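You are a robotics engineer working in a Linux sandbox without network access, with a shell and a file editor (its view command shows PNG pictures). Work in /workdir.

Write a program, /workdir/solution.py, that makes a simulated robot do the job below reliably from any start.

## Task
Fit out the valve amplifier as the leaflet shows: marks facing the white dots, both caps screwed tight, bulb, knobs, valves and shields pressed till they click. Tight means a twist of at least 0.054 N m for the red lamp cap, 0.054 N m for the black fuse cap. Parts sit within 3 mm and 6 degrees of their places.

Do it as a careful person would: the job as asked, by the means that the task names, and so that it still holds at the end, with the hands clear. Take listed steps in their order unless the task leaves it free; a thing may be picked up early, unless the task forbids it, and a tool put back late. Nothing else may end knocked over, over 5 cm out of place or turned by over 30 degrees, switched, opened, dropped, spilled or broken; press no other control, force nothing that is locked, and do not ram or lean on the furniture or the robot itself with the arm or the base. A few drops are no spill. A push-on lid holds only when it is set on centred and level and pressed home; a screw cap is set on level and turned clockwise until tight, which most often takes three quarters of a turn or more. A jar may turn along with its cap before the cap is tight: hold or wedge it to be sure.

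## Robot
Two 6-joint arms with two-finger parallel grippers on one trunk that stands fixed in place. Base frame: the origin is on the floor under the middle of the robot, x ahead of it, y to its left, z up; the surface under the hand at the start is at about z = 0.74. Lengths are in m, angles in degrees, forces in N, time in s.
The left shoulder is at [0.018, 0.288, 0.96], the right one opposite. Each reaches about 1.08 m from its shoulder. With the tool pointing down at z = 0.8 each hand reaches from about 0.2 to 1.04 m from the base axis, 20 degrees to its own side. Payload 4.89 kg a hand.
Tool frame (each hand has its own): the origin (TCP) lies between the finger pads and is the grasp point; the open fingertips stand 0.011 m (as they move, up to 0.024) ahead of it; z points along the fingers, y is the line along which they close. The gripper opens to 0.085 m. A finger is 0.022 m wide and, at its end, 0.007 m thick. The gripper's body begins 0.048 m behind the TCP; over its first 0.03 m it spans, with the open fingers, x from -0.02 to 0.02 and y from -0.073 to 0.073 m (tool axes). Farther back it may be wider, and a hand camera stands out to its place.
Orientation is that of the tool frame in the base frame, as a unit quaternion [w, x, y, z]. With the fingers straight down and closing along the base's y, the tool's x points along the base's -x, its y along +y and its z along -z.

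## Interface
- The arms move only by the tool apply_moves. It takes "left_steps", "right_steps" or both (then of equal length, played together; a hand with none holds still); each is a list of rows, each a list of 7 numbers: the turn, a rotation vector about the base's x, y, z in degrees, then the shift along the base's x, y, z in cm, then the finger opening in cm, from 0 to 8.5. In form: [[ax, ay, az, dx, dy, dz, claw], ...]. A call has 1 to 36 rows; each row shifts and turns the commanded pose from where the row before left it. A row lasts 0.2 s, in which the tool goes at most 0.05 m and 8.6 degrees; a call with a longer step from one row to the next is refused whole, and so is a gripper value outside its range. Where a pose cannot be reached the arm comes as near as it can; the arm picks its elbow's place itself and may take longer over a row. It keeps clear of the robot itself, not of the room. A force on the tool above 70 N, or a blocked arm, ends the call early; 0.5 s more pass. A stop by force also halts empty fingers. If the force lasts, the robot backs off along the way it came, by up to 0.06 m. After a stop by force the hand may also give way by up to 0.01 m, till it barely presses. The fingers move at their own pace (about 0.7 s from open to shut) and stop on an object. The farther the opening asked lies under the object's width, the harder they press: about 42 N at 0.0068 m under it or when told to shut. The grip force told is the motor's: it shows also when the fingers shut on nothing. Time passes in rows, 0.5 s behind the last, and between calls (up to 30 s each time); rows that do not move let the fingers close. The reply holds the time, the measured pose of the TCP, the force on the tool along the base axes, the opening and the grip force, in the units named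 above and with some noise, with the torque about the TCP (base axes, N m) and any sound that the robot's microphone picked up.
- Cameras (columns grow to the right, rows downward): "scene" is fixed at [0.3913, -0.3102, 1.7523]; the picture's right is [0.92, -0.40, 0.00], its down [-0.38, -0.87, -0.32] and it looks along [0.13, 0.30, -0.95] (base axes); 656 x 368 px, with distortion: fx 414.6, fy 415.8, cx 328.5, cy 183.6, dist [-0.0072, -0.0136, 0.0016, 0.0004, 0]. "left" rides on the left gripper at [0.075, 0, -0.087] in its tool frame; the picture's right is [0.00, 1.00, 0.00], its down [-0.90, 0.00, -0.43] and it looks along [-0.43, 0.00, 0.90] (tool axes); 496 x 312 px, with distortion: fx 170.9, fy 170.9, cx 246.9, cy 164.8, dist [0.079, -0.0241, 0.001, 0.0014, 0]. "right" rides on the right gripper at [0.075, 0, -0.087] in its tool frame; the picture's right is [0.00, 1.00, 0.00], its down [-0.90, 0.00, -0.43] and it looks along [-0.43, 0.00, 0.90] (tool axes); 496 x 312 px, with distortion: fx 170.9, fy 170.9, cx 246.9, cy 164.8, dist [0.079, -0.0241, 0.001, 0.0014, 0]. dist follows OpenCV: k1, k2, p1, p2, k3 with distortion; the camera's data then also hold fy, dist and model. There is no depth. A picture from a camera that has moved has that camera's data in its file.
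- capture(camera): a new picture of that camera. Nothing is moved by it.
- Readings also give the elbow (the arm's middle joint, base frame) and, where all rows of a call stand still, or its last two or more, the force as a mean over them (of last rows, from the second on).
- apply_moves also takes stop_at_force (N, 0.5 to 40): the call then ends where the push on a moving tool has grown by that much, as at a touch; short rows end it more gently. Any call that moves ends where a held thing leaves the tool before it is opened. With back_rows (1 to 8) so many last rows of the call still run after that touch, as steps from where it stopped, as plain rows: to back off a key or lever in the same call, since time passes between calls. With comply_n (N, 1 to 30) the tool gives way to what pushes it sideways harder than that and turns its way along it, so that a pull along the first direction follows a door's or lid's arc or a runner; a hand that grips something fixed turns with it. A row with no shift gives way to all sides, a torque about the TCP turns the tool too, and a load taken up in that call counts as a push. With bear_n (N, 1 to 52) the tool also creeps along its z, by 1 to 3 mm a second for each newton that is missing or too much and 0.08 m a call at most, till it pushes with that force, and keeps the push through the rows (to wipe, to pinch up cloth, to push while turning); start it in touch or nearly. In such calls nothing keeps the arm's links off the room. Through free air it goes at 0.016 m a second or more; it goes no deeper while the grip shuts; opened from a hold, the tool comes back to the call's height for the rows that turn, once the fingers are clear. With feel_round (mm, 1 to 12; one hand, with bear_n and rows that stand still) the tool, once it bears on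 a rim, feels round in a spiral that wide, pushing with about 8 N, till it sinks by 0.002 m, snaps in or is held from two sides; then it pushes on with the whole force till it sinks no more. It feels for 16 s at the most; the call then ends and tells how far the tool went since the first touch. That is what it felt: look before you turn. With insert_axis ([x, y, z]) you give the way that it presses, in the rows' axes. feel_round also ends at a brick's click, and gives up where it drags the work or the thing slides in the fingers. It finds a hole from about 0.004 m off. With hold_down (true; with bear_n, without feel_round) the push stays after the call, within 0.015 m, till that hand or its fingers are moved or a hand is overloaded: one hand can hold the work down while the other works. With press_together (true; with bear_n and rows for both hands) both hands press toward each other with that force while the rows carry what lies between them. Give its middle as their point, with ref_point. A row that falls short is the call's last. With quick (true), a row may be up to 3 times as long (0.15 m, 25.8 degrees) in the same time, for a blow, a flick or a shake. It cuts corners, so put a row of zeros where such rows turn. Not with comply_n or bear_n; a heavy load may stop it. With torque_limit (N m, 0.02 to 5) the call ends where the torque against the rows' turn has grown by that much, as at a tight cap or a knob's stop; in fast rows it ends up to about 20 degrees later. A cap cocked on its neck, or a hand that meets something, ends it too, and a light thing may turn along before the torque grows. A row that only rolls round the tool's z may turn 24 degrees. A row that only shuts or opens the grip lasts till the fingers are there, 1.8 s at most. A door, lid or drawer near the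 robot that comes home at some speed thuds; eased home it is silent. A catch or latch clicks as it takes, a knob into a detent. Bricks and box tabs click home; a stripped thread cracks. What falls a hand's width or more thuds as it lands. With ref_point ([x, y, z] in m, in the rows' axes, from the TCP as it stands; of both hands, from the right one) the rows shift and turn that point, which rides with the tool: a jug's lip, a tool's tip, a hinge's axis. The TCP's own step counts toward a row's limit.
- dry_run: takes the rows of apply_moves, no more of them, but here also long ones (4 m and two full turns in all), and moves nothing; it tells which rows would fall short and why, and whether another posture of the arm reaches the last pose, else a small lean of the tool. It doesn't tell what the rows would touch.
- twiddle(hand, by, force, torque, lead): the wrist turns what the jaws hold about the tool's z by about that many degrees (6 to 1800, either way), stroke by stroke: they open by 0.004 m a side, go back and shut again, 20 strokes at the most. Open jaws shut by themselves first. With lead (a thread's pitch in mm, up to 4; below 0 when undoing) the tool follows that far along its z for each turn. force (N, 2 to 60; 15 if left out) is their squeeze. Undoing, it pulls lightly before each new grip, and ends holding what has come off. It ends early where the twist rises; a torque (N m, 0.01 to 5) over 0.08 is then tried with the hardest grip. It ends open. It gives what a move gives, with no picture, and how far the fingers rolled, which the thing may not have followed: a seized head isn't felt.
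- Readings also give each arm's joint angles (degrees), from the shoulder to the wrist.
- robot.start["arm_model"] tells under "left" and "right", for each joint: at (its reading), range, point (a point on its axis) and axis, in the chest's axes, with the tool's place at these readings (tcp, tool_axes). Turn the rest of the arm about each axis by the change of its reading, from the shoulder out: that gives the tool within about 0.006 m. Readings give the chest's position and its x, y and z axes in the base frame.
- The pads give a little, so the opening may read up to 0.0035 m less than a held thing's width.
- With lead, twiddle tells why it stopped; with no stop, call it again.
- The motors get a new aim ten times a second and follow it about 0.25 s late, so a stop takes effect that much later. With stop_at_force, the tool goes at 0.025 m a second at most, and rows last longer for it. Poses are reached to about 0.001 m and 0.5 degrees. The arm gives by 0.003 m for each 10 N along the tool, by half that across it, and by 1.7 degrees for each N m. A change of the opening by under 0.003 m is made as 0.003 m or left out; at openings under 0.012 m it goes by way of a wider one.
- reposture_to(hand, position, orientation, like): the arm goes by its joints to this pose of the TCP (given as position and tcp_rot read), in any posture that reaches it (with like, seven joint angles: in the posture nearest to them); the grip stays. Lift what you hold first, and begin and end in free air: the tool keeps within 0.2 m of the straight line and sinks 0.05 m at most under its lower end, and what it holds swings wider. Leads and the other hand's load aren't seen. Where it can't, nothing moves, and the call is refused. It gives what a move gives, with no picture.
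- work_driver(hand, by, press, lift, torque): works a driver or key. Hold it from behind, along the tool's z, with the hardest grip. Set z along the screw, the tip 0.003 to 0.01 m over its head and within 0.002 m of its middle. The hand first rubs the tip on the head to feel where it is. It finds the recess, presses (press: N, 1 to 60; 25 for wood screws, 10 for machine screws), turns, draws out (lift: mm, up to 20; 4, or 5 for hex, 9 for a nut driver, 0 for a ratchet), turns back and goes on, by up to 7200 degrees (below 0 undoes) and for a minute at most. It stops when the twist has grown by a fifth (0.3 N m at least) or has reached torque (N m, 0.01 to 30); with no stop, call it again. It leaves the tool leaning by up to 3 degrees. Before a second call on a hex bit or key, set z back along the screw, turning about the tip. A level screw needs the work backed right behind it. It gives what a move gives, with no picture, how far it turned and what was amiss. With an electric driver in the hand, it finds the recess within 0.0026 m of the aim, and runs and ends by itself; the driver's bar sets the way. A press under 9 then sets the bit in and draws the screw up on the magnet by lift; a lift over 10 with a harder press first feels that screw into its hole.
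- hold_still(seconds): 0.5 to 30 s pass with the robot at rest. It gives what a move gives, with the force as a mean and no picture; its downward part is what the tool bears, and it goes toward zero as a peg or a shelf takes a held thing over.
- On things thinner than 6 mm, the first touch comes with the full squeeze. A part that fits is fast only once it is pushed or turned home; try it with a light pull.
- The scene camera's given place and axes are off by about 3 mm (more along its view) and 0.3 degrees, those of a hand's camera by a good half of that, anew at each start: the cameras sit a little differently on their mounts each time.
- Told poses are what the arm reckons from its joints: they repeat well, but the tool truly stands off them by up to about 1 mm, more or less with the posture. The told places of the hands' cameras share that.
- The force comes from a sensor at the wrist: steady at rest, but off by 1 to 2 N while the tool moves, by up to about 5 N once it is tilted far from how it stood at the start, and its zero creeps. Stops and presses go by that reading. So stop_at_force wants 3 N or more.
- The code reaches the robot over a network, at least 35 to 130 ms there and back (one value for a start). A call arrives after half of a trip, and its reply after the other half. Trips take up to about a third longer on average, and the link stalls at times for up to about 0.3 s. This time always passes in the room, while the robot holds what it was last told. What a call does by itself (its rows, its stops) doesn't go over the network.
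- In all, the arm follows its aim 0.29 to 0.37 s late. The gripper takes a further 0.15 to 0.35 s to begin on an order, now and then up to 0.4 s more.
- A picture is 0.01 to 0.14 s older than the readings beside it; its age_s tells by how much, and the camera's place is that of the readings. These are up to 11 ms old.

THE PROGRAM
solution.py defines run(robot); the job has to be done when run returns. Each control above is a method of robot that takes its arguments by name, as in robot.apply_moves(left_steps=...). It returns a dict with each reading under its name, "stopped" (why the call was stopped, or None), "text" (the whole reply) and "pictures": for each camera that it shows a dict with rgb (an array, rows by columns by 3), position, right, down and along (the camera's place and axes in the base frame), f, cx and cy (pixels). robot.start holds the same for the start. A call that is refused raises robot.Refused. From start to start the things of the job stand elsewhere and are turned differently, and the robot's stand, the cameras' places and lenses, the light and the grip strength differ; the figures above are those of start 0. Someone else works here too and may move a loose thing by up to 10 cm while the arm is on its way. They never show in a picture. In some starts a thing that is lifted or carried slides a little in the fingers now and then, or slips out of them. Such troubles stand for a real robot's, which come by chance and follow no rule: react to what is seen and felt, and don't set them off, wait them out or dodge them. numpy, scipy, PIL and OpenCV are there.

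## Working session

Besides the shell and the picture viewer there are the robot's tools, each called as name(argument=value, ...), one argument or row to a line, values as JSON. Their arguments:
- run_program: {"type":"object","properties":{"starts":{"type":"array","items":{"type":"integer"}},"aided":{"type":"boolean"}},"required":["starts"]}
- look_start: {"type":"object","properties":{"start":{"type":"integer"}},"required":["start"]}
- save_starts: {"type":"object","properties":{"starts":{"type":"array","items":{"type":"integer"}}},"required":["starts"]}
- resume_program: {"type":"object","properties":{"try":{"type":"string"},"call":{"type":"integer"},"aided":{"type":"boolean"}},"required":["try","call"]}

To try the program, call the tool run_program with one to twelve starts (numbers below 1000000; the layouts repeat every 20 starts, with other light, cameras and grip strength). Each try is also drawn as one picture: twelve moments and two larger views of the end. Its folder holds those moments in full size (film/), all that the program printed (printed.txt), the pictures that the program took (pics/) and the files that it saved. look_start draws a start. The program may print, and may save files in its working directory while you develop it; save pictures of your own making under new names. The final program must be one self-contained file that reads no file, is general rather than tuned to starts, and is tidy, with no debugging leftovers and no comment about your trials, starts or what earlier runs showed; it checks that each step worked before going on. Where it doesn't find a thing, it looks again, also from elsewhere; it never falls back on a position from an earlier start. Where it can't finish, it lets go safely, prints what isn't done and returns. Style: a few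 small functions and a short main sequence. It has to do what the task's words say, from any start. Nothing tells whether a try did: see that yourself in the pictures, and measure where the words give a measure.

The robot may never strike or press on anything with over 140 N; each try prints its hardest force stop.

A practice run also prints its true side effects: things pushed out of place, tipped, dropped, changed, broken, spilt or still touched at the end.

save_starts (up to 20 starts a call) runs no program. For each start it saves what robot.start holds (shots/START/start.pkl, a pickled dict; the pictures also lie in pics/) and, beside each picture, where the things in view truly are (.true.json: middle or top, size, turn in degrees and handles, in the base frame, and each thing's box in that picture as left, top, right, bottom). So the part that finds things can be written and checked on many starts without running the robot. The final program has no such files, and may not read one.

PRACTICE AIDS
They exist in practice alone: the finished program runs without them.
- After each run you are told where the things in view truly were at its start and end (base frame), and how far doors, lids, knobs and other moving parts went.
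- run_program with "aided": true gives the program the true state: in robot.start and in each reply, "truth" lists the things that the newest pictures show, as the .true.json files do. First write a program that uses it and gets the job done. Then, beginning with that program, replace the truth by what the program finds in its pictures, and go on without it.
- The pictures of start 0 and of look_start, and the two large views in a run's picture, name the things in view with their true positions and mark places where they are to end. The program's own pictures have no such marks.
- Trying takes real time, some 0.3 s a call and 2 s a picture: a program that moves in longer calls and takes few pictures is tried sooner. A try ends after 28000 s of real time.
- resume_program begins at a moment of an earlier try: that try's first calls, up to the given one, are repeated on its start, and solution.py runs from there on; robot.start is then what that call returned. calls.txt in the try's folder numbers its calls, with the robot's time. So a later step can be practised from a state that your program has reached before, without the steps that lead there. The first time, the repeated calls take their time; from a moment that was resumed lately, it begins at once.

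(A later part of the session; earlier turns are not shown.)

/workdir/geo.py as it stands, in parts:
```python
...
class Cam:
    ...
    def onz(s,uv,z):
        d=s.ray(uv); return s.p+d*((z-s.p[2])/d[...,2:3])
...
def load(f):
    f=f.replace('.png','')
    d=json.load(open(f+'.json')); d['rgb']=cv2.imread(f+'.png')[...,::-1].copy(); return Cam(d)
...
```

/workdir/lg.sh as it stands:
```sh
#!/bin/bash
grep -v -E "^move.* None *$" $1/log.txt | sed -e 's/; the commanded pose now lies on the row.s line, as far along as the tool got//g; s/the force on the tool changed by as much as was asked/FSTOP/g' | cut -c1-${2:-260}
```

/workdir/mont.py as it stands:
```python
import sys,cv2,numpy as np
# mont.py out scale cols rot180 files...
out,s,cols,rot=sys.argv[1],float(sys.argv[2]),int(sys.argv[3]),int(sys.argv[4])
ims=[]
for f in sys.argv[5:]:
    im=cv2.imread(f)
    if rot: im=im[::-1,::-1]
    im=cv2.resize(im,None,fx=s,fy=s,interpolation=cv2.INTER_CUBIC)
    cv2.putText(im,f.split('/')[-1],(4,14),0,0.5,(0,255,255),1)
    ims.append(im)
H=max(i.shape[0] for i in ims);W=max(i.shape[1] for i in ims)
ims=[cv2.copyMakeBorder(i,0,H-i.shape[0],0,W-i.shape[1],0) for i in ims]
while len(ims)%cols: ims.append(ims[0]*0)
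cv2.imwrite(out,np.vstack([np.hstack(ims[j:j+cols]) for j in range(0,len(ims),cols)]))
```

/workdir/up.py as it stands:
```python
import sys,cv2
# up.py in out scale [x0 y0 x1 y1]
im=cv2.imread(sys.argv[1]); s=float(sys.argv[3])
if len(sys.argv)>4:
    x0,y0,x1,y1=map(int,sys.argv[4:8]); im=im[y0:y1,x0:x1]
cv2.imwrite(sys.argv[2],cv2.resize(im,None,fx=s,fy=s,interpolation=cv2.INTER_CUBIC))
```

```bash
cd /workdir && python mont.py v/a.png 1.5 2 1 runs/007_start0/pics/{005,012,017,021,027,061}_right.png; python mont.py v/b.png 1.5 2 1 runs/007_start0/pics/{067,071,076,081}_right.png; ./lg.sh runs/007_start0 220 | head -70
```

```text
POWER
table t 14.0 [0.4697, 0.0252, 0.7648] [ 0.4 -0.1  1.4] F [-0.4, -0.1, 1.4] T [0.06, -0.15, 0.03] w 0.041 0.1 stopped in row 9 (right hand): FSTOP 
grip t 16.5 [0.4697, 0.0254, 0.7659]  F [0.0, -0.8, 1.3] T [0.14, -0.1, -0.03] w 0.0285 35.9 None 
[[ 0.0052 -1.      0.0034]
 [-0.543   0.      0.8397]
 [-0.8397 -0.0062 -0.543 ]]
in t 25.8 [0.6457, -0.0206, 0.8729] [-0.9  0.4 14.6] F [0.2, -0.5, 0.4] T [-0.16, -0.1, 0.03] w 0.0285 36.3 stopped in row 6 (right hand): FSTOP 
depth [ 0.8599 -0.3755  0.3576]
in t 27.9 [0.6458, -0.0203, 0.8696] [-0.8  0.7 11.3] F [-0.1, 0.2, -3.6] T [-0.25, -0.14, -0.02] w 0.0285 36.5 stopped in row 8 (right hand): FSTOP 
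depth [ 0.7599 -0.6755  3.6576]
grip t 29.4 [0.6459, -0.0204, 0.8706]  F [0.7, 0.8, 0.0] T [-0.14, -0.09, 0.05] w 0.0406 0.0 None 
  TRUTH power valve [0.507, 0.294, 0.755] [0.032, 0.032, 0.081] -26.0 92 [0.735, 0.776]
  TRUTH power valve [0.646, -0.009, 0.839] [0.032, 0.032, 0.081] -123.0 1 [0.798, 0.88]
twist it
grip t 37.9 [0.6477, -0.0097, 0.878]  F [-0.5, -0.2, 0.3] T [0.02, -0.07, 0.02] w 0.0285 40.9 None 
in30 t 45.0 [0.6473, -0.0084, 0.8803] [-0.4  0.9 17.6] F [-0.6, 0.8, 0.9] T [0.01, -0.02, 0.02] w 0.0285 40.4 stopped in row 21 (right hand): FSTOP 
bear12 t 46.7 [0.6476, -0.0087, 0.8769]  F [-2.8, 1.9, 10.5] T [0.06, 0.1, 0.02] w 0.0285 41.0 None 
turn t 47.7 [0.6479, -0.0086, 0.8764]  F [-3.4, -0.7, 11.1] T [0.03, 0.19, 0.05] w 0.0285 41.0 None 
turn t 48.9 [0.6479, -0.0088, 0.8761]  F [-2.3, 0.7, 10.6] T [0.18, 0.14, 0.07] w 0.0285 41.1 None 
turn t 50.0 [0.6476, -0.0087, 0.8756]  F [-1.6, -1.1, 10.4] T [0.01, 0.1, 0.09] w 0.0285 41.1 None 
turn t 51.1 [0.6479, -0.0087, 0.8754]  F [-1.9, -0.6, 11.2] T [-0.07, 0.08, 0.12] w 0.0285 40.8 None 
turn t 52.2 [0.6479, -0.0089, 0.8752]  F [-2.0, -0.3, 11.1] T [-0.12, 0.07, 0.12] w 0.0285 41.0 None 
turn t 53.3 [0.6483, -0.009, 0.8749]  F [-1.8, -1.0, 10.6] T [-0.04, 0.13, 0.07] w 0.0285 41.3 None 
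turn t 54.5 [0.6477, -0.0094, 0.874]  F [-1.4, -0.5, 9.5] T [0.03, 0.07, 0.07] w 0.0285 41.5 None 
turn t 55.6 [0.6483, -0.0093, 0.8729]  F [-1.9, -1.0, 10.7] T [-0.06, 0.1, 0.06] w 0.0285 41.4 None 
  TRUTH power valve [0.507, 0.294, 0.755] [0.032, 0.032, 0.081] -26.0 92 [0.735, 0.776]
  TRUTH power valve [0.646, -0.009, 0.834] [0.032, 0.032, 0.081] -125.0 1 [0.793, 0.874]
bear15 t 57.4 [0.6483, -0.0096, 0.8717]  F [-2.6, -2.0, 14.2] T [0.0, 0.15, 0.02] w 0.0285 40.8 None 
bear20 t 59.1 [0.6481, -0.0097, 0.8717]  F [-2.3, -3.5, 19.7] T [-0.02, 0.15, -0.01] w 0.0285 41.1 None 
bear25 t 60.7 [0.6482, -0.0098, 0.8716]  F [-3.4, -4.5, 25.9] T [0.0, 0.21, 0.03] w 0.0285 41.4 None 
bear30 t 62.4 [0.6482, -0.0099, 0.8716]  F [-3.8, -4.9, 27.9] T [0.02, 0.22, 0.04] w 0.0285 40.9 None 
bear35 t 64.1 [0.6482, -0.0099, 0.8716]  F [-5.1, -5.4, 33.8] T [-0.08, 0.21, 0.02] w 0.0285 41.6 None 
grip t 65.9 [0.6491, -0.0099, 0.8706]  F [-0.5, -0.2, 0.5] T [0.01, -0.09, 0.0] w 0.0402 0.1 None 
  TRUTH power valve [0.507, 0.294, 0.755] [0.032, 0.032, 0.081] -26.0 92 [0.735, 0.776]
  TRUTH power valve [0.646, -0.01, 0.833] [0.032, 0.032, 0.081] -125.0 0 [0.792, 0.873]
BULB
  TRUTH pilot bulb [0.567, -0.186, 0.745] [0.011, 0.011, 0.027] 166.0 87 [0.738, 0.752]
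  TRUTH pilot bulb [0.567, -0.186, 0.745] [0.011, 0.011, 0.027] 166.0 87 [0.738, 0.752]
move t 84.9 [0.7422, -0.2279, 0.8996] [ 0.2  0.1 -0.4] F [-0.4, -0.5, -0.1] T [0.07, -0.06, 0.01] w 0.0402 0.0 right hand out of reach, approached as far as the arm can: row 12 (row 12: joint 6 at its end (1 is at the sh
move t 85.7 [0.7415, -0.2268, 0.8997] [-0.5  1.2 89.7] F [-0.5, -0.9, -0.4] T [0.12, -0.08, 0.01] w 0.0402 0.0 right hand out of reach, approached as far as the arm can: row 1 (row 1: joint 6 at its end (1 is at the shou
move t 86.7 [0.7421, -0.2256, 0.8997] [ 0.1  2.4 -0.3] F [-0.3, -0.6, 0.5] T [0.09, -0.06, 0.01] w 0.0402 0.0 right hand out of reach, approached as far as the arm can: row 1 (row 1: joint 6 at its end (1 is at the shoul
move t 87.5 [0.741, -0.2251, 0.8995] [ 241.   174.9 -100.5] F [0.0, -0.5, 0.3] T [0.05, -0.01, 0.02] w 0.0402 0.1 right hand out of reach, approached as far as the arm can: row 1 (row 1: joint 6 at its end (1 is at the s
FOREARM
fore t 91.7 [0.6604, 0.55, 0.9803] [0.4 0.  0.3] F [0.8, 1.6, -1.4] T [-0.02, -0.09, -0.22] w 0.085 0.0 None 
[-40.4, 43.7, 0.0, 127.0, 260.7, 49.7, 0.0]
fore t 92.5 [0.6599, 0.5498, 0.9699] [-0.1 -0.2 -0.1] F [0.9, 1.5, -1.3] T [-0.01, -0.06, -0.2] w 0.085 0.1 None 
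[-40.7, 45.8, 0.0, 126.4, 262.7, 48.8, 0.6]
fore t 93.4 [0.66, 0.5501, 0.96] [0.  0.1 0. ] F [0.8, 1.3, -0.9] T [-0.01, -0.01, -0.19] w 0.085 0.0 None 
[-40.5, 47.1, 0.0, 126.3, 263.3, 49.6, 0.0]
fore t 94.2 [0.6598, 0.5502, 0.9495] [-0.2  0.2 -0.5] F [1.0, 1.6, -1.3] T [-0.01, -0.07, -0.21] w 0.085 0.0 None 
[-40.6, 48.8, 0.0, 125.9, 264.6, 49.6, 0.0]
fore t 95.1 [0.6597, 0.5503, 0.9405] [-0.3  0.3  0.5] F [1.1, 1.8, -0.9] T [-0.01, 0.0, -0.25] w 0.085 0.0 None 
[-40.6, 50.3, 0.0, 125.4, 265.7, 49.6, 0.0]
fore t 95.9 [0.6606, 0.5499, 0.93] [ 0.6 -0.1  0. ] F [1.4, 1.8, -1.7] T [0.0, -0.13, -0.25] w 0.085 0.1 None 
[-40.4, 52.0, 0.0, 124.8, 266.7, 49.7, 0.0]
fore t 96.8 [0.6593, 0.5501, 0.9199] [-0.7  0.1 -0.1] F [1.1, 1.8, -1.4] T [-0.03, -0.09, -0.25] w 0.085 0.0 None 
[-40.8, 53.7, 0.0, 124.3, 267.9, 48.8, 0.0]
fore t 97.6 [0.6603, 0.5496, 0.9096] [ 0.3 -0.4 -0.4] F [0.9, 1.5, -1.5] T [-0.02, -0.1, -0.22] w 0.085 0.1 None 
[-40.4, 55.3, 0.0, 123.7, 268.9, 49.7, 0.0]
fore t 98.5 [0.6601, 0.5496, 0.9005] [ 0.1 -0.4  0.5] F [1.3, 1.4, -1.5] T [-0.02, -0.1, -0.19] w 0.085 0.0 None 
[-40.4, 56.8, 0.0, 123.1, 269.8, 49.7, 0.0]
fore t 100.2 [0.6596, 0.5483, 0.9113] [-0.4 -1.7 21.3] F [1.6, 1.6, -2.1] T [-0.02, -0.19, -0.24] w 0.085 0.1 the left forearm leant on something, up to 76 N | hardest press of base, trunk or arm so far: 74 N | stops so 
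[-40.4, 55.3, 0.0, 123.8, 269.4, 49.8, 0.0]
move t 101.5 [0.6595, 0.548, 1.0111] [-0.1 -0.3 -0.2] F [1.0, 1.5, -1.5] T [-0.03, -0.09, -0.21] w 0.085 0.0 hardest press of base, trunk or arm so far: 74 N | stops so far: 1 
```

View /workdir/v/a.png

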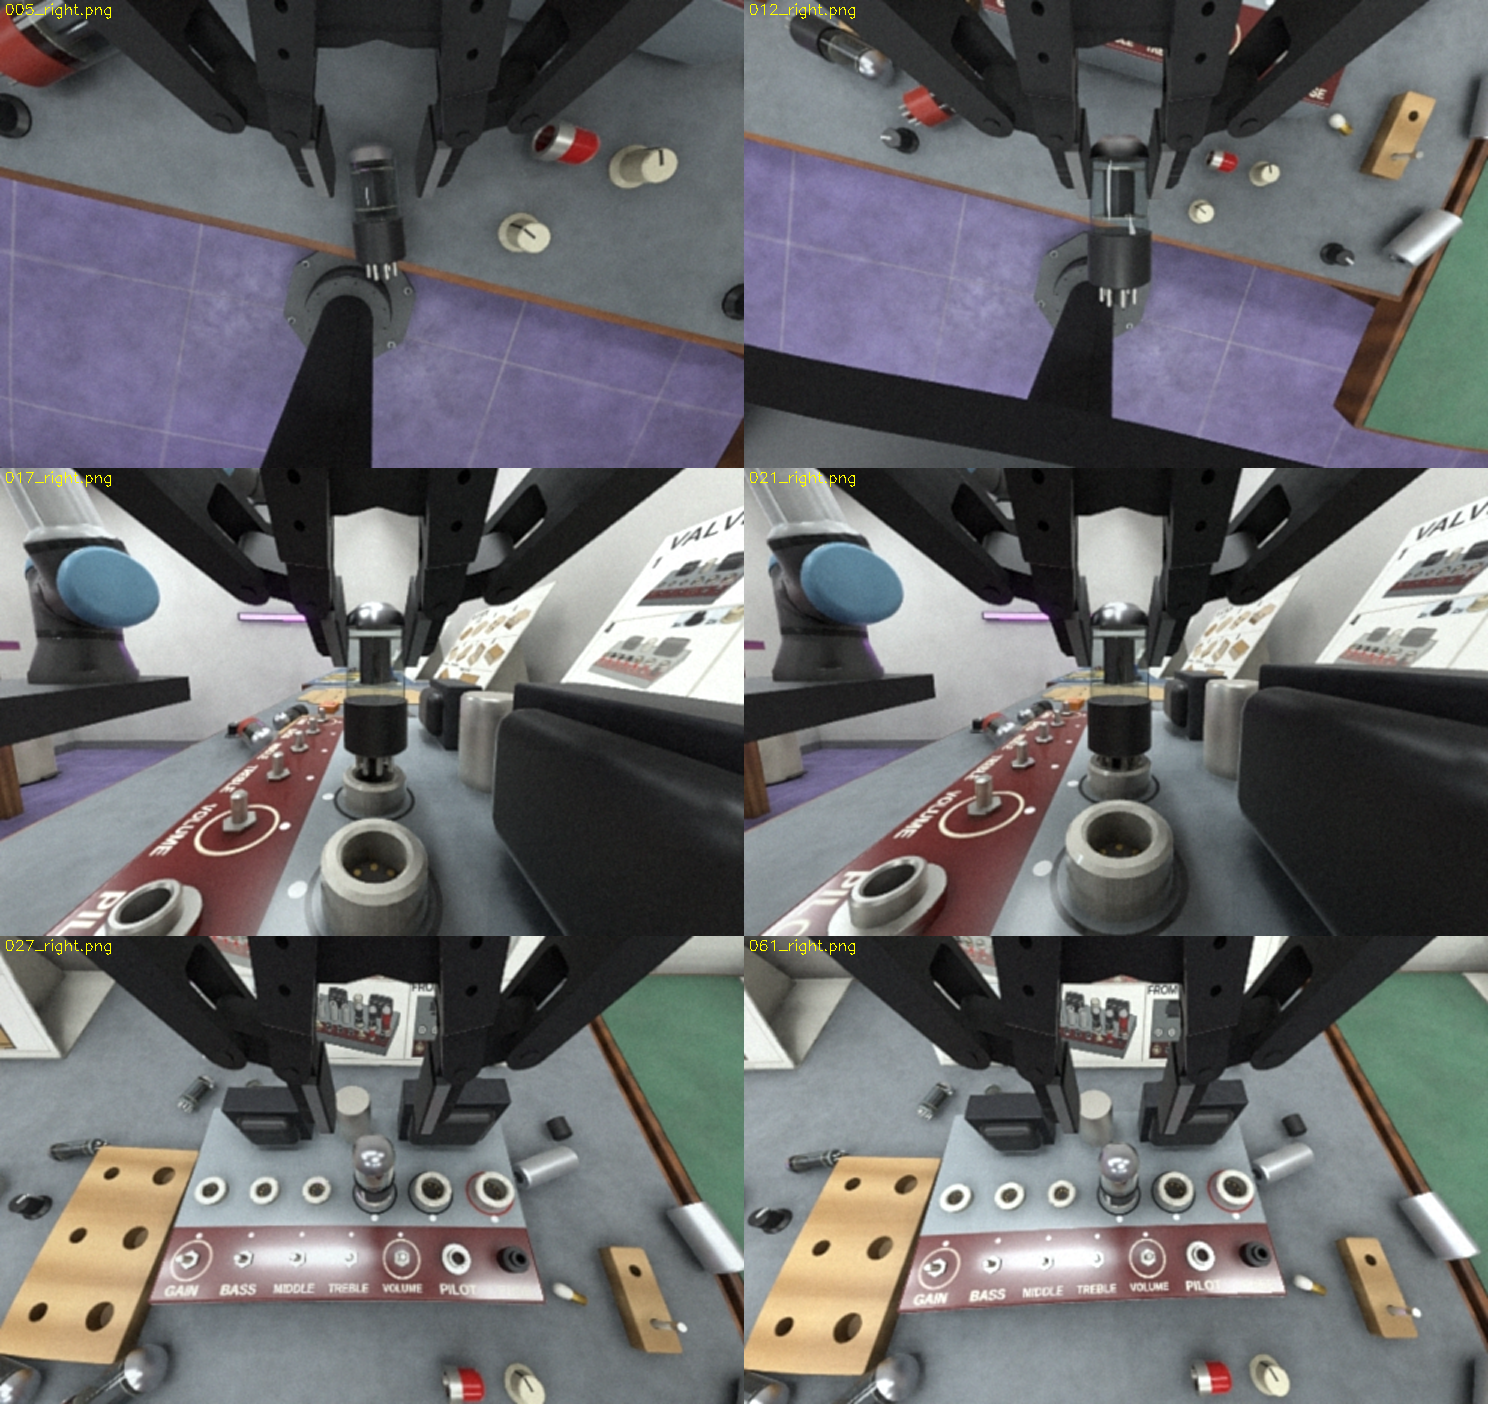

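View /workdir/v/b.png

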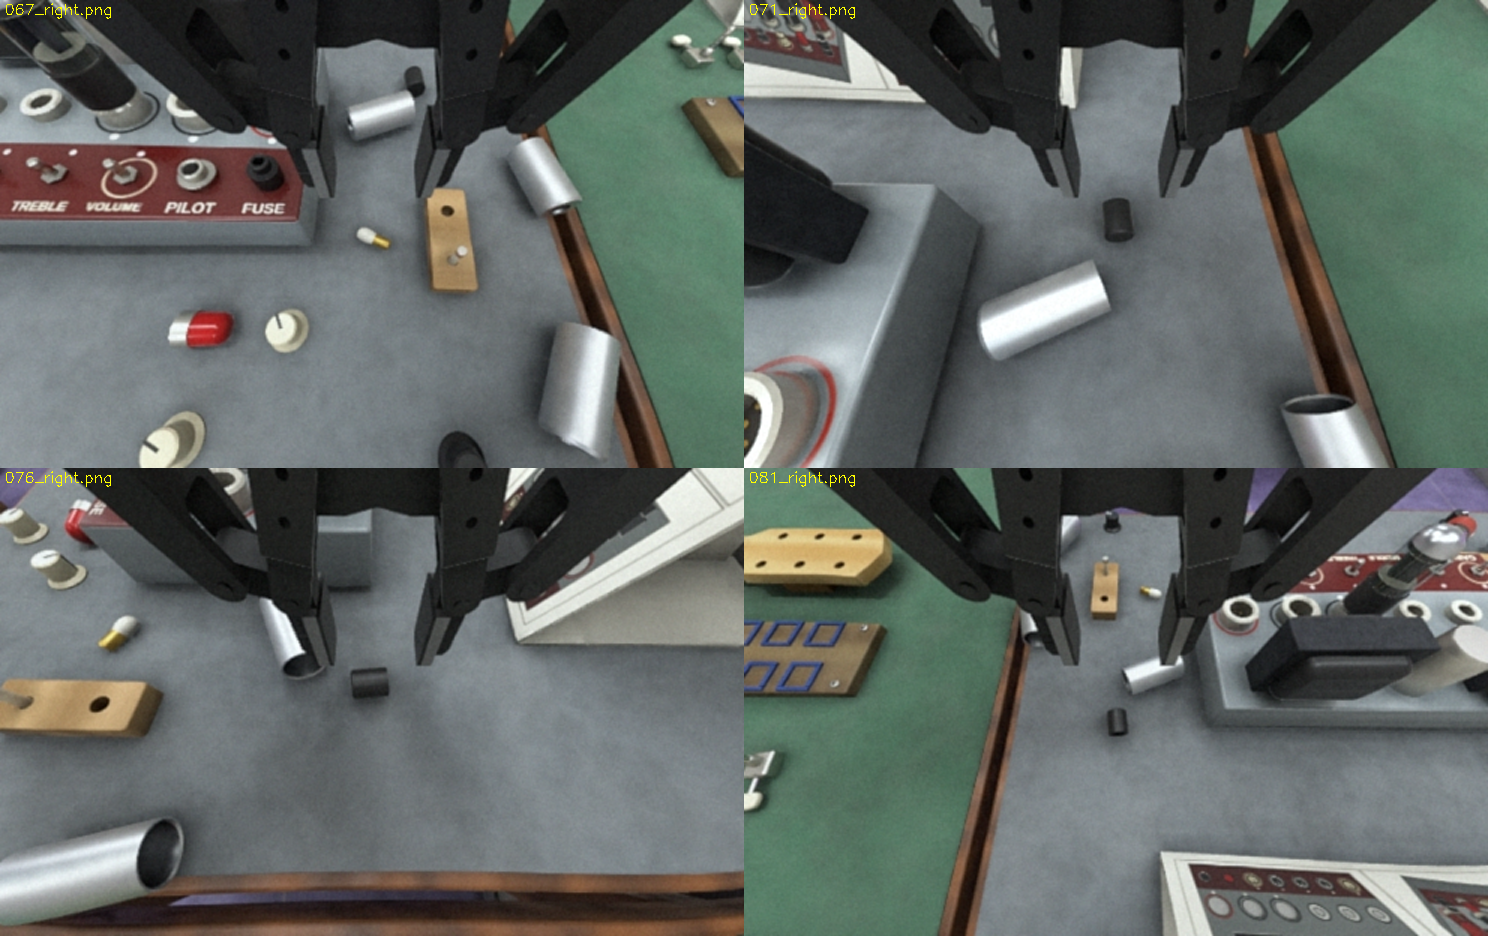

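```bash
cd /workdir && python -c "
import pickle,numpy as np
for s in (0,5,11):
    d=pickle.load(open(f'shots/{s}/start.pkl','rb'))
    print(s,[k for k in d.keys()] if s==0 else '')
    print(d['chest position'] if 'chest position' in d else {k:v for k,v in d.items() if 'chest' in k}, d.get('chest axes'))
    for h in ('left','right'):
        m=d['arm_model'][h]
        if s==0:
            for k,v in m.items():
                if isinstance(v,list) and isinstance(v[0],dict):
                    for j in v: print(h,j)
                else: print(h,k,v)
        print(h,d[h+'_position'],d[h+'_tcp_rot'],d[h+'_joint angles'],d[h+'_elbow'])
"; python up.py runs/007_start0/pics/081_right.png v/a.png 6 20 170 290 300; python up.py runs/007_start0/pics/067_right.png v/b.png 6 340 200 496 312
```

```text
0 ['stopped', 'text', 'time', 'left_position', 'left_tcp_rot', 'left_wrist_force', 'left_wrist_torque', 'left_gripper_width', 'left_grip_force', 'left_joint angles', 'left_elbow', 'right_position', 'right_tcp_rot', 'right_wrist_force', 'right_wrist_torque', 'right_gripper_width', 'right_grip_force', 'right_joint angles', 'right_elbow', 'chest position', 'chest axes', 'pictures', 'arm_model']
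[-0.0, -0.0002, 0.9599] [[1.0, 0.0004, 0.0], [-0.0004, 1.0, 0.0], [0.0, 0.0, 1.0]]
left at [17.59, 10.43, 0.0, 96.36, 106.92, 90.03, 17.62]
left range [[-170.0, 170.0], [-95.0, 112.0], [0.0, 0.0], [2.0, 164.0], [-66.0, 273.0], [-170.0, 170.0], [-175.0, 175.0]]
left point [[0.06, 0.42, 0.0], [0.0183, 0.2885, 0.0], [0.0183, 0.2885, 0.0], [0.1312, 0.3901, 0.418], [0.4889, 0.2766, 0.3048], [0.4506, 0.1556, 0.3048], [0.5461, 0.1253, 0.205]]
left axis [[0.0, 0.0, -1.0], [0.3023, 0.9532, 0.0], [0.0, 0.0, 0.0], [0.3023, 0.9532, 0.0], [-0.3023, -0.9532, 0.0], [0.9532, -0.3023, 0.0024], [-0.0024, 0.0002, 1.0]]
left slides [False, False, False, False, False, False, False]
left tcp [0.5465, 0.1253, 0.063]
left tool_axes [[-1.0, -0.0005, -0.0024], [-0.0005, 1.0, -0.0002], [0.0024, -0.0002, -1.0]]
left [0.5464, 0.1254, 1.023] [0.001, -0.001, 1.0, 0.0] [17.6, 10.4, 0.0, 96.4, 106.9, 90.0, 17.6] [0.1311, 0.3901, 1.3779]
right at [-9.26, 4.5, 0.0, 95.86, 100.42, 90.15, -9.31]
right range [[-170.0, 170.0], [-95.0, 112.0], [0.0, 0.0], [2.0, 164.0], [-66.0, 273.0], [-170.0, 170.0], [-175.0, 175.0]]
right point [[0.06, -0.42, 0.0], [0.0822, -0.2838, 0.0], [0.0822, -0.2838, 0.0], [0.094, -0.4185, 0.4237], [0.4746, -0.4805, 0.3532], [0.4951, -0.3552, 0.3532], [0.5938, -0.3715, 0.2533]]
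right axis [[0.0, 0.0, 1.0], [0.1609, 0.987, 0.0], [0.0, 0.0, 0.0], [0.1609, 0.987, 0.0], [-0.1609, -0.987, 0.0], [-0.987, 0.1609, -0.0011], [0.0006, -0.0027, -1.0]]
right slides [False, False, False, False, False, False, False]
right tcp [0.5939, -0.3719, 0.1113]
right tool_axes [[-1.0, -0.0009, -0.0006], [-0.0009, 1.0, -0.0027], [0.0006, -0.0027, -1.0]]
right [0.5941, -0.3717, 1.0715] [0.0, -0.001, 1.0, -0.002] [-9.3, 4.5, 0.0, 95.9, 100.4, 90.1, -9.3] [0.0939, -0.4179, 1.384]
5 
[-0.0001, 0.0, 0.9599] [[1.0, 0.0004, 0.0], [-0.0004, 1.0, 0.0], [0.0, 0.0, 1.0]]
left [0.4708, 0.0565, 1.1115] [-0.001, 0.0, 1.0, 0.0] [27.4, 5.6, 0.0, 88.7, 94.2, 90.0, 27.4] [0.093, 0.3949, 1.3829]
right [0.5919, -0.5301, 1.1048] [0.0, 0.0, 1.0, 0.0] [-26.0, 4.9, 0.0, 90.5, 95.4, 90.0, -26.0] [0.0961, -0.4291, 1.3831]
11 
[0.0001, -0.0001, 0.9602] [[1.0, 0.0, 0.0], [0.0, 1.0, 0.0], [0.0, 0.0, 1.0]]
left [0.6416, 0.1643, 1.0707] [0.0, 0.0, 1.0, 0.0] [11.6, 18.2, 0.0, 79.3, 97.5, 90.0, 11.6] [0.1882, 0.387, 1.3639]
right [0.6138, -0.255, 1.0467] [-0.001, -0.001, 1.0, -0.001] [3.2, 10.9, 0.0, 92.1, 102.9, 90.1, 3.1] [0.14, -0.409, 1.377]
```

View /workdir/v/a.png

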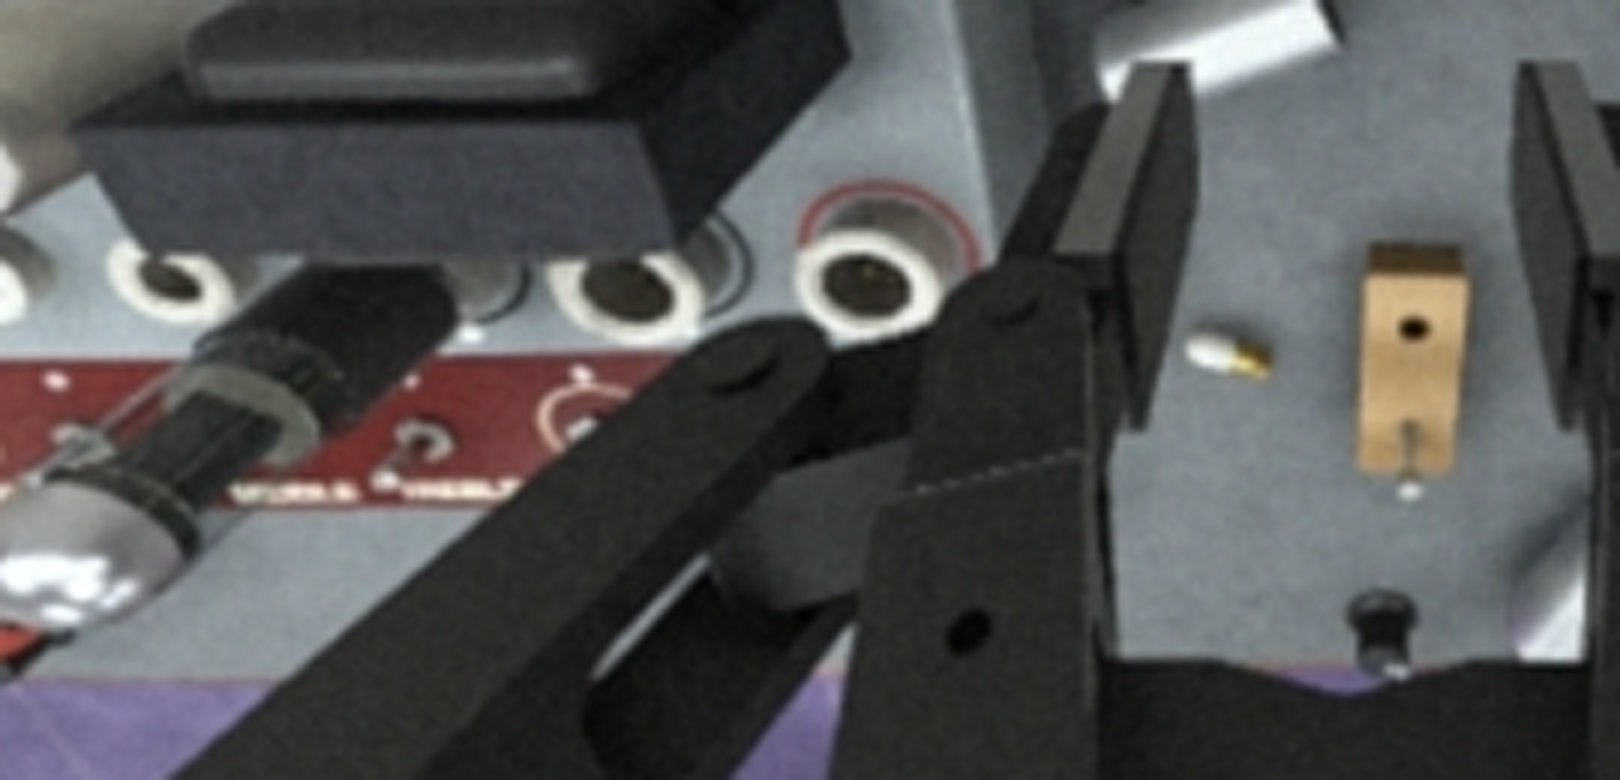

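```bash
cd /workdir
python - <<'E'
from geo import *
np.set_printoptions(precision=4,suppress=True)
c=load('runs/007_start0/pics/067_right')
f=lambda x,y:(496-x/1.5-.5,312-y/1.5-.5)
print(c.onz(f(170,329),.751),c.onz(f(233,326),.75),c.onz(f(389,244),.745),c.onz(f(357,233),.7455))
c=load('runs/007_start0/pics/076_right')
print(c.onz(f(352,682-468),.748),c.onz(f(388,682-468),.748),c.onz(f(370,668-468),.748),c.onz(f(370,697-468),.748))
E
cat > lab2.py <<'E'
import numpy as np, re, sys
from scipy.spatial.transform import Rotation as Rot
from geo import *
np.set_printoptions(precision=4,suppress=True,linewidth=160)
DOWN=np.diag([-1.,1,-1]); UP=np.array([0,0,1.])
def tolog(): sys.stdout=open('log.txt','w',buffering=1)
def wrap(a): return (a+180)%360-180
def orient(yaw,tilt=0): return Rot.from_euler('ZY',[yaw,tilt],degrees=True).as_matrix()@DOWN
def tip(w): return 0.011+np.sqrt(.0575**2-(w/2-.0057)**2)-.044
def dirv(a): a=np.radians(a); return np.array([np.cos(a),np.sin(a),0])
def extra(t): return ' | '.join(l for l in t.split('\n') if not re.match(r'(time|left_|right_|chest|left joints|right joints)',l))
CH=lambda u,v,z: np.array([0.647+u,0.0102+v,z])
class Arm:
    def __init__(s,r,h):
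        s.r=r; s.h=h; s.last=r.start; s.w=min(s.last[h+'_gripper_width'],.085); s.sg=1 if h=='left' else -1
    @property
    def p(s): return np.array(s.last[s.h+'_position'])
    @property
    def R(s): return Rot.from_quat(s.last[s.h+'_tcp_rot'],scalar_first=True).as_matrix()
    def angles(s):
        R=s.R; return np.degrees(np.arctan2(-R[0,1],R[1,1])),np.degrees(np.arctan2(R[2,0],-R[2,2]))
    def az(s,p,yaw,tilt):
        W=p-.2418*orient(yaw,tilt)[:,2]-[.06,.42*s.sg,0]
        return np.degrees(np.arctan2(W[1],W[0])+s.sg*np.arcsin(.134/np.hypot(*W[:2])))
    def show(s,tag):
        L=s.last;h=s.h
        print(tag,'t',L['time'],L[h+'_position'],np.round(s.angles(),1),'F',L[h+'_wrist_force'],'T',L[h+'_wrist_torque'],'w',L[h+'_gripper_width'],L[h+'_grip_force'],extra(L['text']) or None,'')
    def rows(s,rows,tag='rows',**k):
        for i in range(0,len(rows),36):
            s.last=s.r.apply_moves(**{s.h+'_steps':[list(map(float,r)) for r in rows[i:i+36]]},**k)
        s.show(tag)
    def go(s,p,yaw=None,tilt=None,w=None,step=.04,tag='move',**k):
        p=np.array(p,float); y0,t0=s.angles(); p0,R0=s.p,s.R
        yaw=y0 if yaw is None else yaw; tilt=t0 if tilt is None else tilt
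        if w is not None: s.w=w
        a0,a1=s.az(p0,y0,t0),s.az(p,yaw,tilt)
        y0=a0+wrap(y0-a0); yaw=a1+wrap(yaw-a1)
        n=int(max(1,np.ceil(np.hypot(yaw-y0,tilt-t0)/7.5),np.ceil(np.linalg.norm(p-p0)/step)))
        rows=[]
        for t in np.arange(1,n+1)/n:
            R=orient(y0+t*(yaw-y0),t0+t*(tilt-t0))
            rows.append([*Rot.from_matrix(R@R0.T).as_rotvec(degrees=True),*(p-p0)*100/n,s.w*100]); R0=R
        s.rows(rows,tag,**k)
    def fine(s,p,yaw,tilt,**k):
        for i in range(4):
            s.go(p,yaw,tilt,**k)
            if np.linalg.norm(s.p-p)<.0003: break
    def by(s,d,**k): s.go(s.p+np.array(d),**k)
    def down(s,d,f,step=.001,tag='down'): s.rows([[0,0,0,0,0,-step*100,s.w*100]]*int(round(d/step)),tag,stop_at_force=f)
    def bear(s,f,n=5,**k): s.rows([[0]*6+[s.w*100]]*n,'bear%d'%f,bear_n=f,**k)
    def grip(s,w): s.w=w; s.rows([[0]*6+[w*100]]*2,'grip')
    def cap(s): x=s.r.capture(camera=s.h); s.truth=x.get('truth'); return Cam(x['pictures'][s.h])
    def tr(s,name,near=None):
        s.cap()
        for t in s.truth or []:
            if name in t['name'] and (near is None or np.linalg.norm(np.array(t['centre'][:2])-near[:2])<.03): print('  TRUTH',t['name'],t['centre'],t['size'],t['yaw'],t['tilt'],t['foot_top_z'])
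def pick(A,base,a,rad,sg,th,pitch=0,wo=.012):
    ax=dirv(a); R=orient(a,th); c=np.array(base)+ax*sg; c[2]=0.7410
    p=c-R@np.array([-0.011 if th>0 else 0,0,tip(2*rad)])
    A.go([*A.p[:2],max(.93,A.p[2])]); A.go([*p[:2],.93],a,th,w=2*rad+wo)
    A.fine(p+[0,0,0.03],a,th); A.cap()
    A.go(p+[0,0,0.004],a,th,step=0.005,stop_at_force=8)
    A.grip(max(0,2*rad+.004)); A.down(.008,4,tag='table'); A.by([0,0,0.0015])
    A.grip(max(0,2*rad-.007))
    b=A.R.T@(np.array(base)-A.p); b[1]=0
    a=A.R.T@(ax*np.cos(np.radians(pitch))+UP*np.sin(np.radians(pitch)))
    A.by([0,0,.12]); A.cap()
    return b,np.degrees(np.arctan2(a[0],-a[2]))
def over(A,held,P,yaw,dz=.003):
    b,t=held; p=np.array(P)-orient(yaw,t)@b
    A.go([*A.p[:2],.93]); A.go([*p[:2],.93],yaw,t); A.go(p+[0,0,dz+.01],yaw,t); A.fine(p+[0,0,dz],yaw,t); print('rim at tcp z',p[2]); return p
def press(A,P,z,fs=(10,15,20,25,30),yaw=0):
    A.go([*A.p[:2],.93]); A.go([*P[:2],.93],yaw,0,w=0)
    A.fine([*P[:2],z+0.008+0.0243],yaw,0)
    A.down(.03,4,tag='touch')
    for f in fs:
        A.bear(f)
        if 'snap' in A.last['text']: break
    A.by([0,0,0.06])
E
```

```text
[ 0.5013 -0.0581  0.751 ] [ 0.5025 -0.0955  0.75  ] [ 0.5605 -0.1976  0.745 ] [ 0.5694 -0.1725  0.7455]
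[ 0.7276 -0.2258  0.748 ] [ 0.751  -0.2259  0.748 ] [ 0.7393 -0.2153  0.748 ] [ 0.7393 -0.2365  0.748 ]
```

```bash
cd /workdir && cat > solution.py <<'E'
import sys; sys.path.insert(0,'/workdir')
from lab2 import *
def run(robot):
    tolog()
    L=Arm(robot,'left'); A=Arm(robot,'right')
    L.go([0.35,0.65,1.05],0,0)
    print('FUSE')
    A.go([.547,-.242,.9],0,0,w=.02); A.tr('fuse'); A.fine([.547,-.242,.80],0,0); A.fine([.547,-.242,.787],0,0); A.grip(0); A.by([0,0,.08]); A.cap()
    held=(np.array([0,0,.787-.745]),0)
    over(A,held,CH(-.056,-.128,.8085),0); A.down(.025,4); A.grip(.02); A.by([0,0,.04]); A.tr('fuse')
    print('BULB')
    A.go([.567,-.186,.9]); A.tr('bulb')
    c=np.array([t for t in A.truth if 'bulb' in t['name']][0]['centre'])
    held=pick(A,c-dirv(76)*.0135-[0,0,.0004],76,.0055,.022,45,pitch=3)
    P=CH(-.056,-.085,.801); over(A,held,P,0); A.cap(); A.down(.015,4); A.cap(); A.down(.01,8); A.grip(.02); A.by([0,0,.03]); A.tr('bulb')
    press(A,P,.822); A.tr('bulb')
    print('LAMP CAP')
    A.go([.502,-.077,.9],-88,0,w=.04); A.tr('cap')
    held=pick(A,np.array([.502,-.077,.751])-dirv(-88)*.0145,-88,.010,.024,45,pitch=-4)
    over(A,held,P,0,dz=.025); A.cap(); A.down(.04,4); A.cap(); A.grip(.03); A.by([0,0,.03]); A.tr('cap')
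    A.go([*P[:2],.88],0,0); A.tr('cap'); A.fine([*P[:2],.86],0,0); A.fine([*P[:2],.834],0,0)
    for i in range(3):
        A.last=robot.twiddle(hand='right',by=720,force=15,torque=.07,lead=1); A.show('twiddle')
        if i==0: print(A.last['text'])
    A.by([0,0,.04]); A.tr('cap')
E
python - <<'E'
import json
for s in (0,):
    for c in ('scene','left','right'):
        for t in json.load(open(f'/workdir/shots/{s}/pics/000_{c}.true.json'))['things']:
            if 'cap' in t['name']: print(t)
E
```

```text
(no output)
```

run_program(
  starts=[0],
  aided=true,
)

```text
start 0: the program ran to its end; ended at 239 s after 112 calls; force stops 0; side effects: none; picture: runs/008_start0/film.png
truly, at the start (base frame, m): mains fuse middle [0.547, -0.242, 0.761], turned -92.0 degrees; small valve middle [0.788, 0.139, 0.75], turned -149.0 degrees; valve shield middle [0.475, -0.303, 0.755], turned 75.0 degrees; small valve middle [0.708, 0.316, 0.75], turned 100.0 degrees; valve shield middle [0.686, -0.191, 0.755], turned 36.0 degrees; small valve middle [0.789, 0.214, 0.75], turned -21.0 degrees; valve shield middle [0.617, -0.321, 0.755], turned 116.0 degrees; power valve middle [0.507, 0.294, 0.755], turned -26.0 degrees; power valve middle [0.44, 0.018, 0.756], turned 106.0 degrees; rectifier valve middle [0.494, 0.195, 0.756], turned -141.0 degrees; cream amplifier knob middle [0.447, -0.078, 0.749], turned -25.0 degrees; black amplifier knob middle [0.646, 0.338, 0.749], turned -120.0 degrees; black amplifier knob middle [0.437, -0.235, 0.749], turned 157.0 degrees; black amplifier knob middle [0.44, 0.243, 0.749], turned 11.0 degrees; cream amplifier knob middle [0.502, -0.129, 0.749], turned -63.0 degrees; pilot bulb middle [0.567, -0.186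, 0.745], turned 166.0 degrees
truly, at the end (base frame, m): mains fuse middle [0.591, -0.118, 0.806], turned -83.0 degrees; small valve middle [0.788, 0.139, 0.75], turned -149.0 degrees; valve shield middle [0.475, -0.303, 0.755], turned 75.0 degrees; small valve middle [0.708, 0.316, 0.75], turned 100.0 degrees; valve shield middle [0.686, -0.191, 0.755], turned 36.0 degrees; small valve middle [0.789, 0.214, 0.75], turned -21.0 degrees; valve shield middle [0.617, -0.321, 0.755], turned 116.0 degrees; power valve middle [0.507, 0.294, 0.755], turned -26.0 degrees; power valve middle [0.44, 0.018, 0.756], turned 106.0 degrees; rectifier valve middle [0.494, 0.195, 0.756], turned -141.0 degrees; cream amplifier knob middle [0.447, -0.078, 0.749], turned -25.0 degrees; black amplifier knob middle [0.646, 0.338, 0.749], turned -120.0 degrees; black amplifier knob middle [0.437, -0.235, 0.749], turned 157.0 degrees; black amplifier knob middle [0.44, 0.243, 0.749], turned 11.0 degrees; cream amplifier knob middle [0.502, -0.129, 0.749], turned -63.0 degrees; pilot bulb middle [0.567, -0.186, 0.745], turned 166.0 degrees
```

```bash
cd /workdir && ./lg.sh runs/008_start0 330; ls runs/008_start0/pics/*right.png | tr '\n' ' '; cat runs/008_start0/printed.txt | tail -5 | cut -c1-600
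```

```text
FUSE
  TRUTH mains fuse [0.547, -0.242, 0.761] [0.006, 0.006, 0.032] -92.0 0 [0.745, 0.777]
grip t 14.4 [0.547, -0.2419, 0.787] [-0.5 -0.5] F [-0.2, -0.2, 0.2] T [0.02, -0.04, 0.01] w 0.0062 40.1 None 
rim at tcp z 0.8505
down t 29.6 [0.5909, -0.118, 0.833] [-0.  -0.1] F [-0.2, 0.6, -0.1] T [-0.09, -0.03, 0.02] w 0.0062 40.4 stopped in row 25 (right hand): FSTOP 
grip t 31.0 [0.5909, -0.118, 0.833] [-0.  -0.1] F [0.0, 0.6, -0.1] T [-0.08, 0.0, 0.01] w 0.0199 0.0 None 
  TRUTH mains fuse [0.59, -0.118, 0.806] [0.006, 0.006, 0.032] -92.0 0 [0.79, 0.822]
BULB
  TRUTH pilot bulb [0.567, -0.186, 0.745] [0.011, 0.011, 0.027] 166.0 87 [0.738, 0.752]
move t 42.8 [0.5721, -0.1685, 0.785] [75.9 44.5] F [-0.2, -0.3, 2.3] T [0.21, 0.08, 0.0] w 0.0226 0.1 stopped in row 5 (right hand): FSTOP 
grip t 44.2 [0.5712, -0.1694, 0.7853] [75.6 45.1] F [2.9, -1.5, 1.3] T [0.23, 0.18, -0.17] w 0.0152 0.6 None 
table t 45.3 [0.5717, -0.1691, 0.7851] [75.8 44.9] F [0.6, -1.3, 1.8] T [0.24, 0.11, -0.05] w 0.0148 0.2 stopped in row 3 (right hand): FSTOP 
grip t 47.6 [0.5723, -0.1696, 0.7866] [75.5 45. ] F [4.3, -1.2, 0.5] T [0.16, 0.2, -0.24] w 0.0043 1.1 None 
rim at tcp z 0.833859232145711
down t 62.1 [0.5511, -0.0743, 0.8219] [ -0.2 -42.2] F [0.3, -0.4, -0.7] T [0.01, -0.02, 0.02] w 0.0039 0.1 None 
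down t 65.4 [0.5497, -0.0742, 0.8127] [ -0.1 -41.9] F [-3.2, -2.1, 2.3] T [0.0, 0.06, -0.01] w 0.0 4.2 None 
grip t 67.2 [0.5494, -0.0742, 0.8128] [ -0.1 -42.1] F [-0.4, -0.4, 0.0] T [0.03, 0.02, 0.03] w 0.0199 0.1 None 
  TRUTH pilot bulb [0.567, -0.186, 0.745] [0.011, 0.011, 0.027] 166.0 87 [0.738, 0.752]
touch t 81.5 [0.5919, -0.0748, 0.8249] [0.  0.1] F [-0.5, 0.1, 0.8] T [0.0, -0.09, 0.02] w 0.0 34.2 None 
bear10 t 83.2 [0.5919, -0.0748, 0.8249] [-0. -0.] F [-2.7, -1.3, 9.7] T [-0.02, 0.0, 0.03] w 0.0 31.6 None 
bear15 t 84.9 [0.5919, -0.0748, 0.8249] [-0. -0.] F [-3.9, -1.8, 14.1] T [-0.02, 0.04, 0.02] w 0.0 32.1 None 
bear20 t 86.5 [0.5919, -0.0748, 0.8249] [-0. -0.] F [-5.0, -2.5, 18.8] T [-0.04, 0.08, 0.0] w 0.0 32.3 None 
bear25 t 88.2 [0.5919, -0.0748, 0.8249] [-0. -0.] F [-6.2, -2.9, 23.4] T [-0.05, 0.09, 0.02] w 0.0 32.4 None 
bear30 t 89.8 [0.5919, -0.0748, 0.8249] [-0. -0.] F [-7.7, -3.9, 30.0] T [-0.08, 0.17, 0.04] w 0.0 32.4 None 
  TRUTH pilot bulb [0.567, -0.186, 0.745] [0.011, 0.011, 0.027] 166.0 87 [0.738, 0.752]
LAMP CAP
grip t 104.0 [0.5033, -0.0964, 0.7698] [-88.   44.9] F [0.1, 0.2, 0.9] T [-0.17, -0.11, 0.02] w 0.0242 0.1 None 
table t 106.4 [0.5036, -0.0966, 0.7647] [-88.  45.] F [-0.4, 0.2, 1.1] T [-0.11, -0.17, -0.04] w 0.0242 0.0 stopped in row 8 (right hand): FSTOP 
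grip t 108.7 [0.5032, -0.0965, 0.7654] [-88.   44.6] F [-0.3, -0.1, 0.7] T [-0.11, -0.15, -0.04] w 0.0195 32.8 None 
rim at tcp z 0.8339429061559627
down t 128.3 [0.5736, -0.0748, 0.8279] [ -0.4 -49.4] F [1.1, -1.3, -0.6] T [0.06, -0.03, 0.03] w 0.0195 32.2 stopped in row 3 (right hand): FSTOP 
grip t 129.7 [0.5739, -0.074, 0.8277] [ -0.3 -49.3] F [0.7, -0.4, -1.2] T [0.0, -0.04, 0.02] w 0.0296 0.1 None 
twiddle t 189.6 [0.5896, -0.0748, 0.8327] [-0.2 -0. ] F [0.0, -0.3, 0.4] T [0.04, -0.02, 0.01] w 0.0296 0.1 fingers rolled: 720.0 | strokes: 6 
time: 189.6
left_position: [0.3497, 0.6505, 1.0499]
left_tcp_rot: [0.0, -0.001, 1.0, 0.001]
left_wrist_force: [0.3, -0.1, 0.0]
left_mean force: [0.21, -0.17, -0.01]
left_wrist_torque: [-0.01, 0.02, 0.01]
left_gripper_width: 0.085
left_grip_force: 0.1
left_joint angles: [-59.7, -19.4, 0.0, 119.6, 100.3, 90.0, -59.7]
left_elbow: [-0.0052, 0.294, 1.3611]
right_position: [0.5896, -0.0748, 0.8327]
right_tcp_rot: [0.0, 0.002, 1.0, -0.001]
right_wrist_force: [0.0, -0.3, 0.4]
right_mean force: [-0.02, -0.2, 0.27]
right_wrist_torque: [0.04, -0.02, 0.01]
right_gripper_width: 0.0296
right_grip_force: 0.1
right_joint angles: [20.9, 30.7, 0.0, 99.1, 129.7, 90.1, 21.1]
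right_elbow: [0.2601, -0.3359, 1.3259]
chest position: [0.0001, -0.0001, 0.96]
chest axes: [[1.0, 0.0, 0.0], [0.0, 1.0, 0.0], [0.0, 0.0, 1.0]]
fingers rolled: 720.0
strokes: 6
twiddle t 225.3 [0.5898, -0.0746, 0.8322] [ 3.  -0.1] F [-0.6, -0.2, 0.0] T [0.02, -0.07, 0.02] w 0.0304 0.0 fingers rolled: 336.0 | strokes: 5 | stopped: the twist at the wrist rose to the torque asked for 
twiddle t 237.8 [0.5899, -0.0746, 0.8323] [0.2 0. ] F [-0.8, 0.3, 0.1] T [-0.02, -0.11, 0.0] w 0.0293 0.1 fingers rolled: 1.0 | strokes: 2 | stopped: the twist at the wrist rose to the torque asked for 
runs/008_start0/pics/000_right.png runs/008_start0/pics/004_right.png runs/008_start0/pics/016_right.png runs/008_start0/pics/030_right.png runs/008_start0/pics/032_right.png runs/008_start0/pics/040_right.png runs/008_start0/pics/049_right.png runs/008_start0/pics/058_right.png runs/008_start0/pics/061_right.png runs/008_start0/pics/066_right.png runs/008_start0/pics/083_right.png runs/008_start0/pics/086_right.png runs/008_start0/pics/094_right.png runs/008_start0/pics/102_right.png runs/008_start0/pics/111_right.png runs/008_start0/pics/115_right.png runs/008_start0/pics/118_right.png runs/008_start0/pics/120_right.png runs/008_start0/pics/135_right.png 
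```

```bash
cd /workdir && python mont.py v/a.png 1.2 3 1 runs/008_start0/pics/{040,049,094,102,111,115,118,120,135}_right.png
```

```text
(no output)
```

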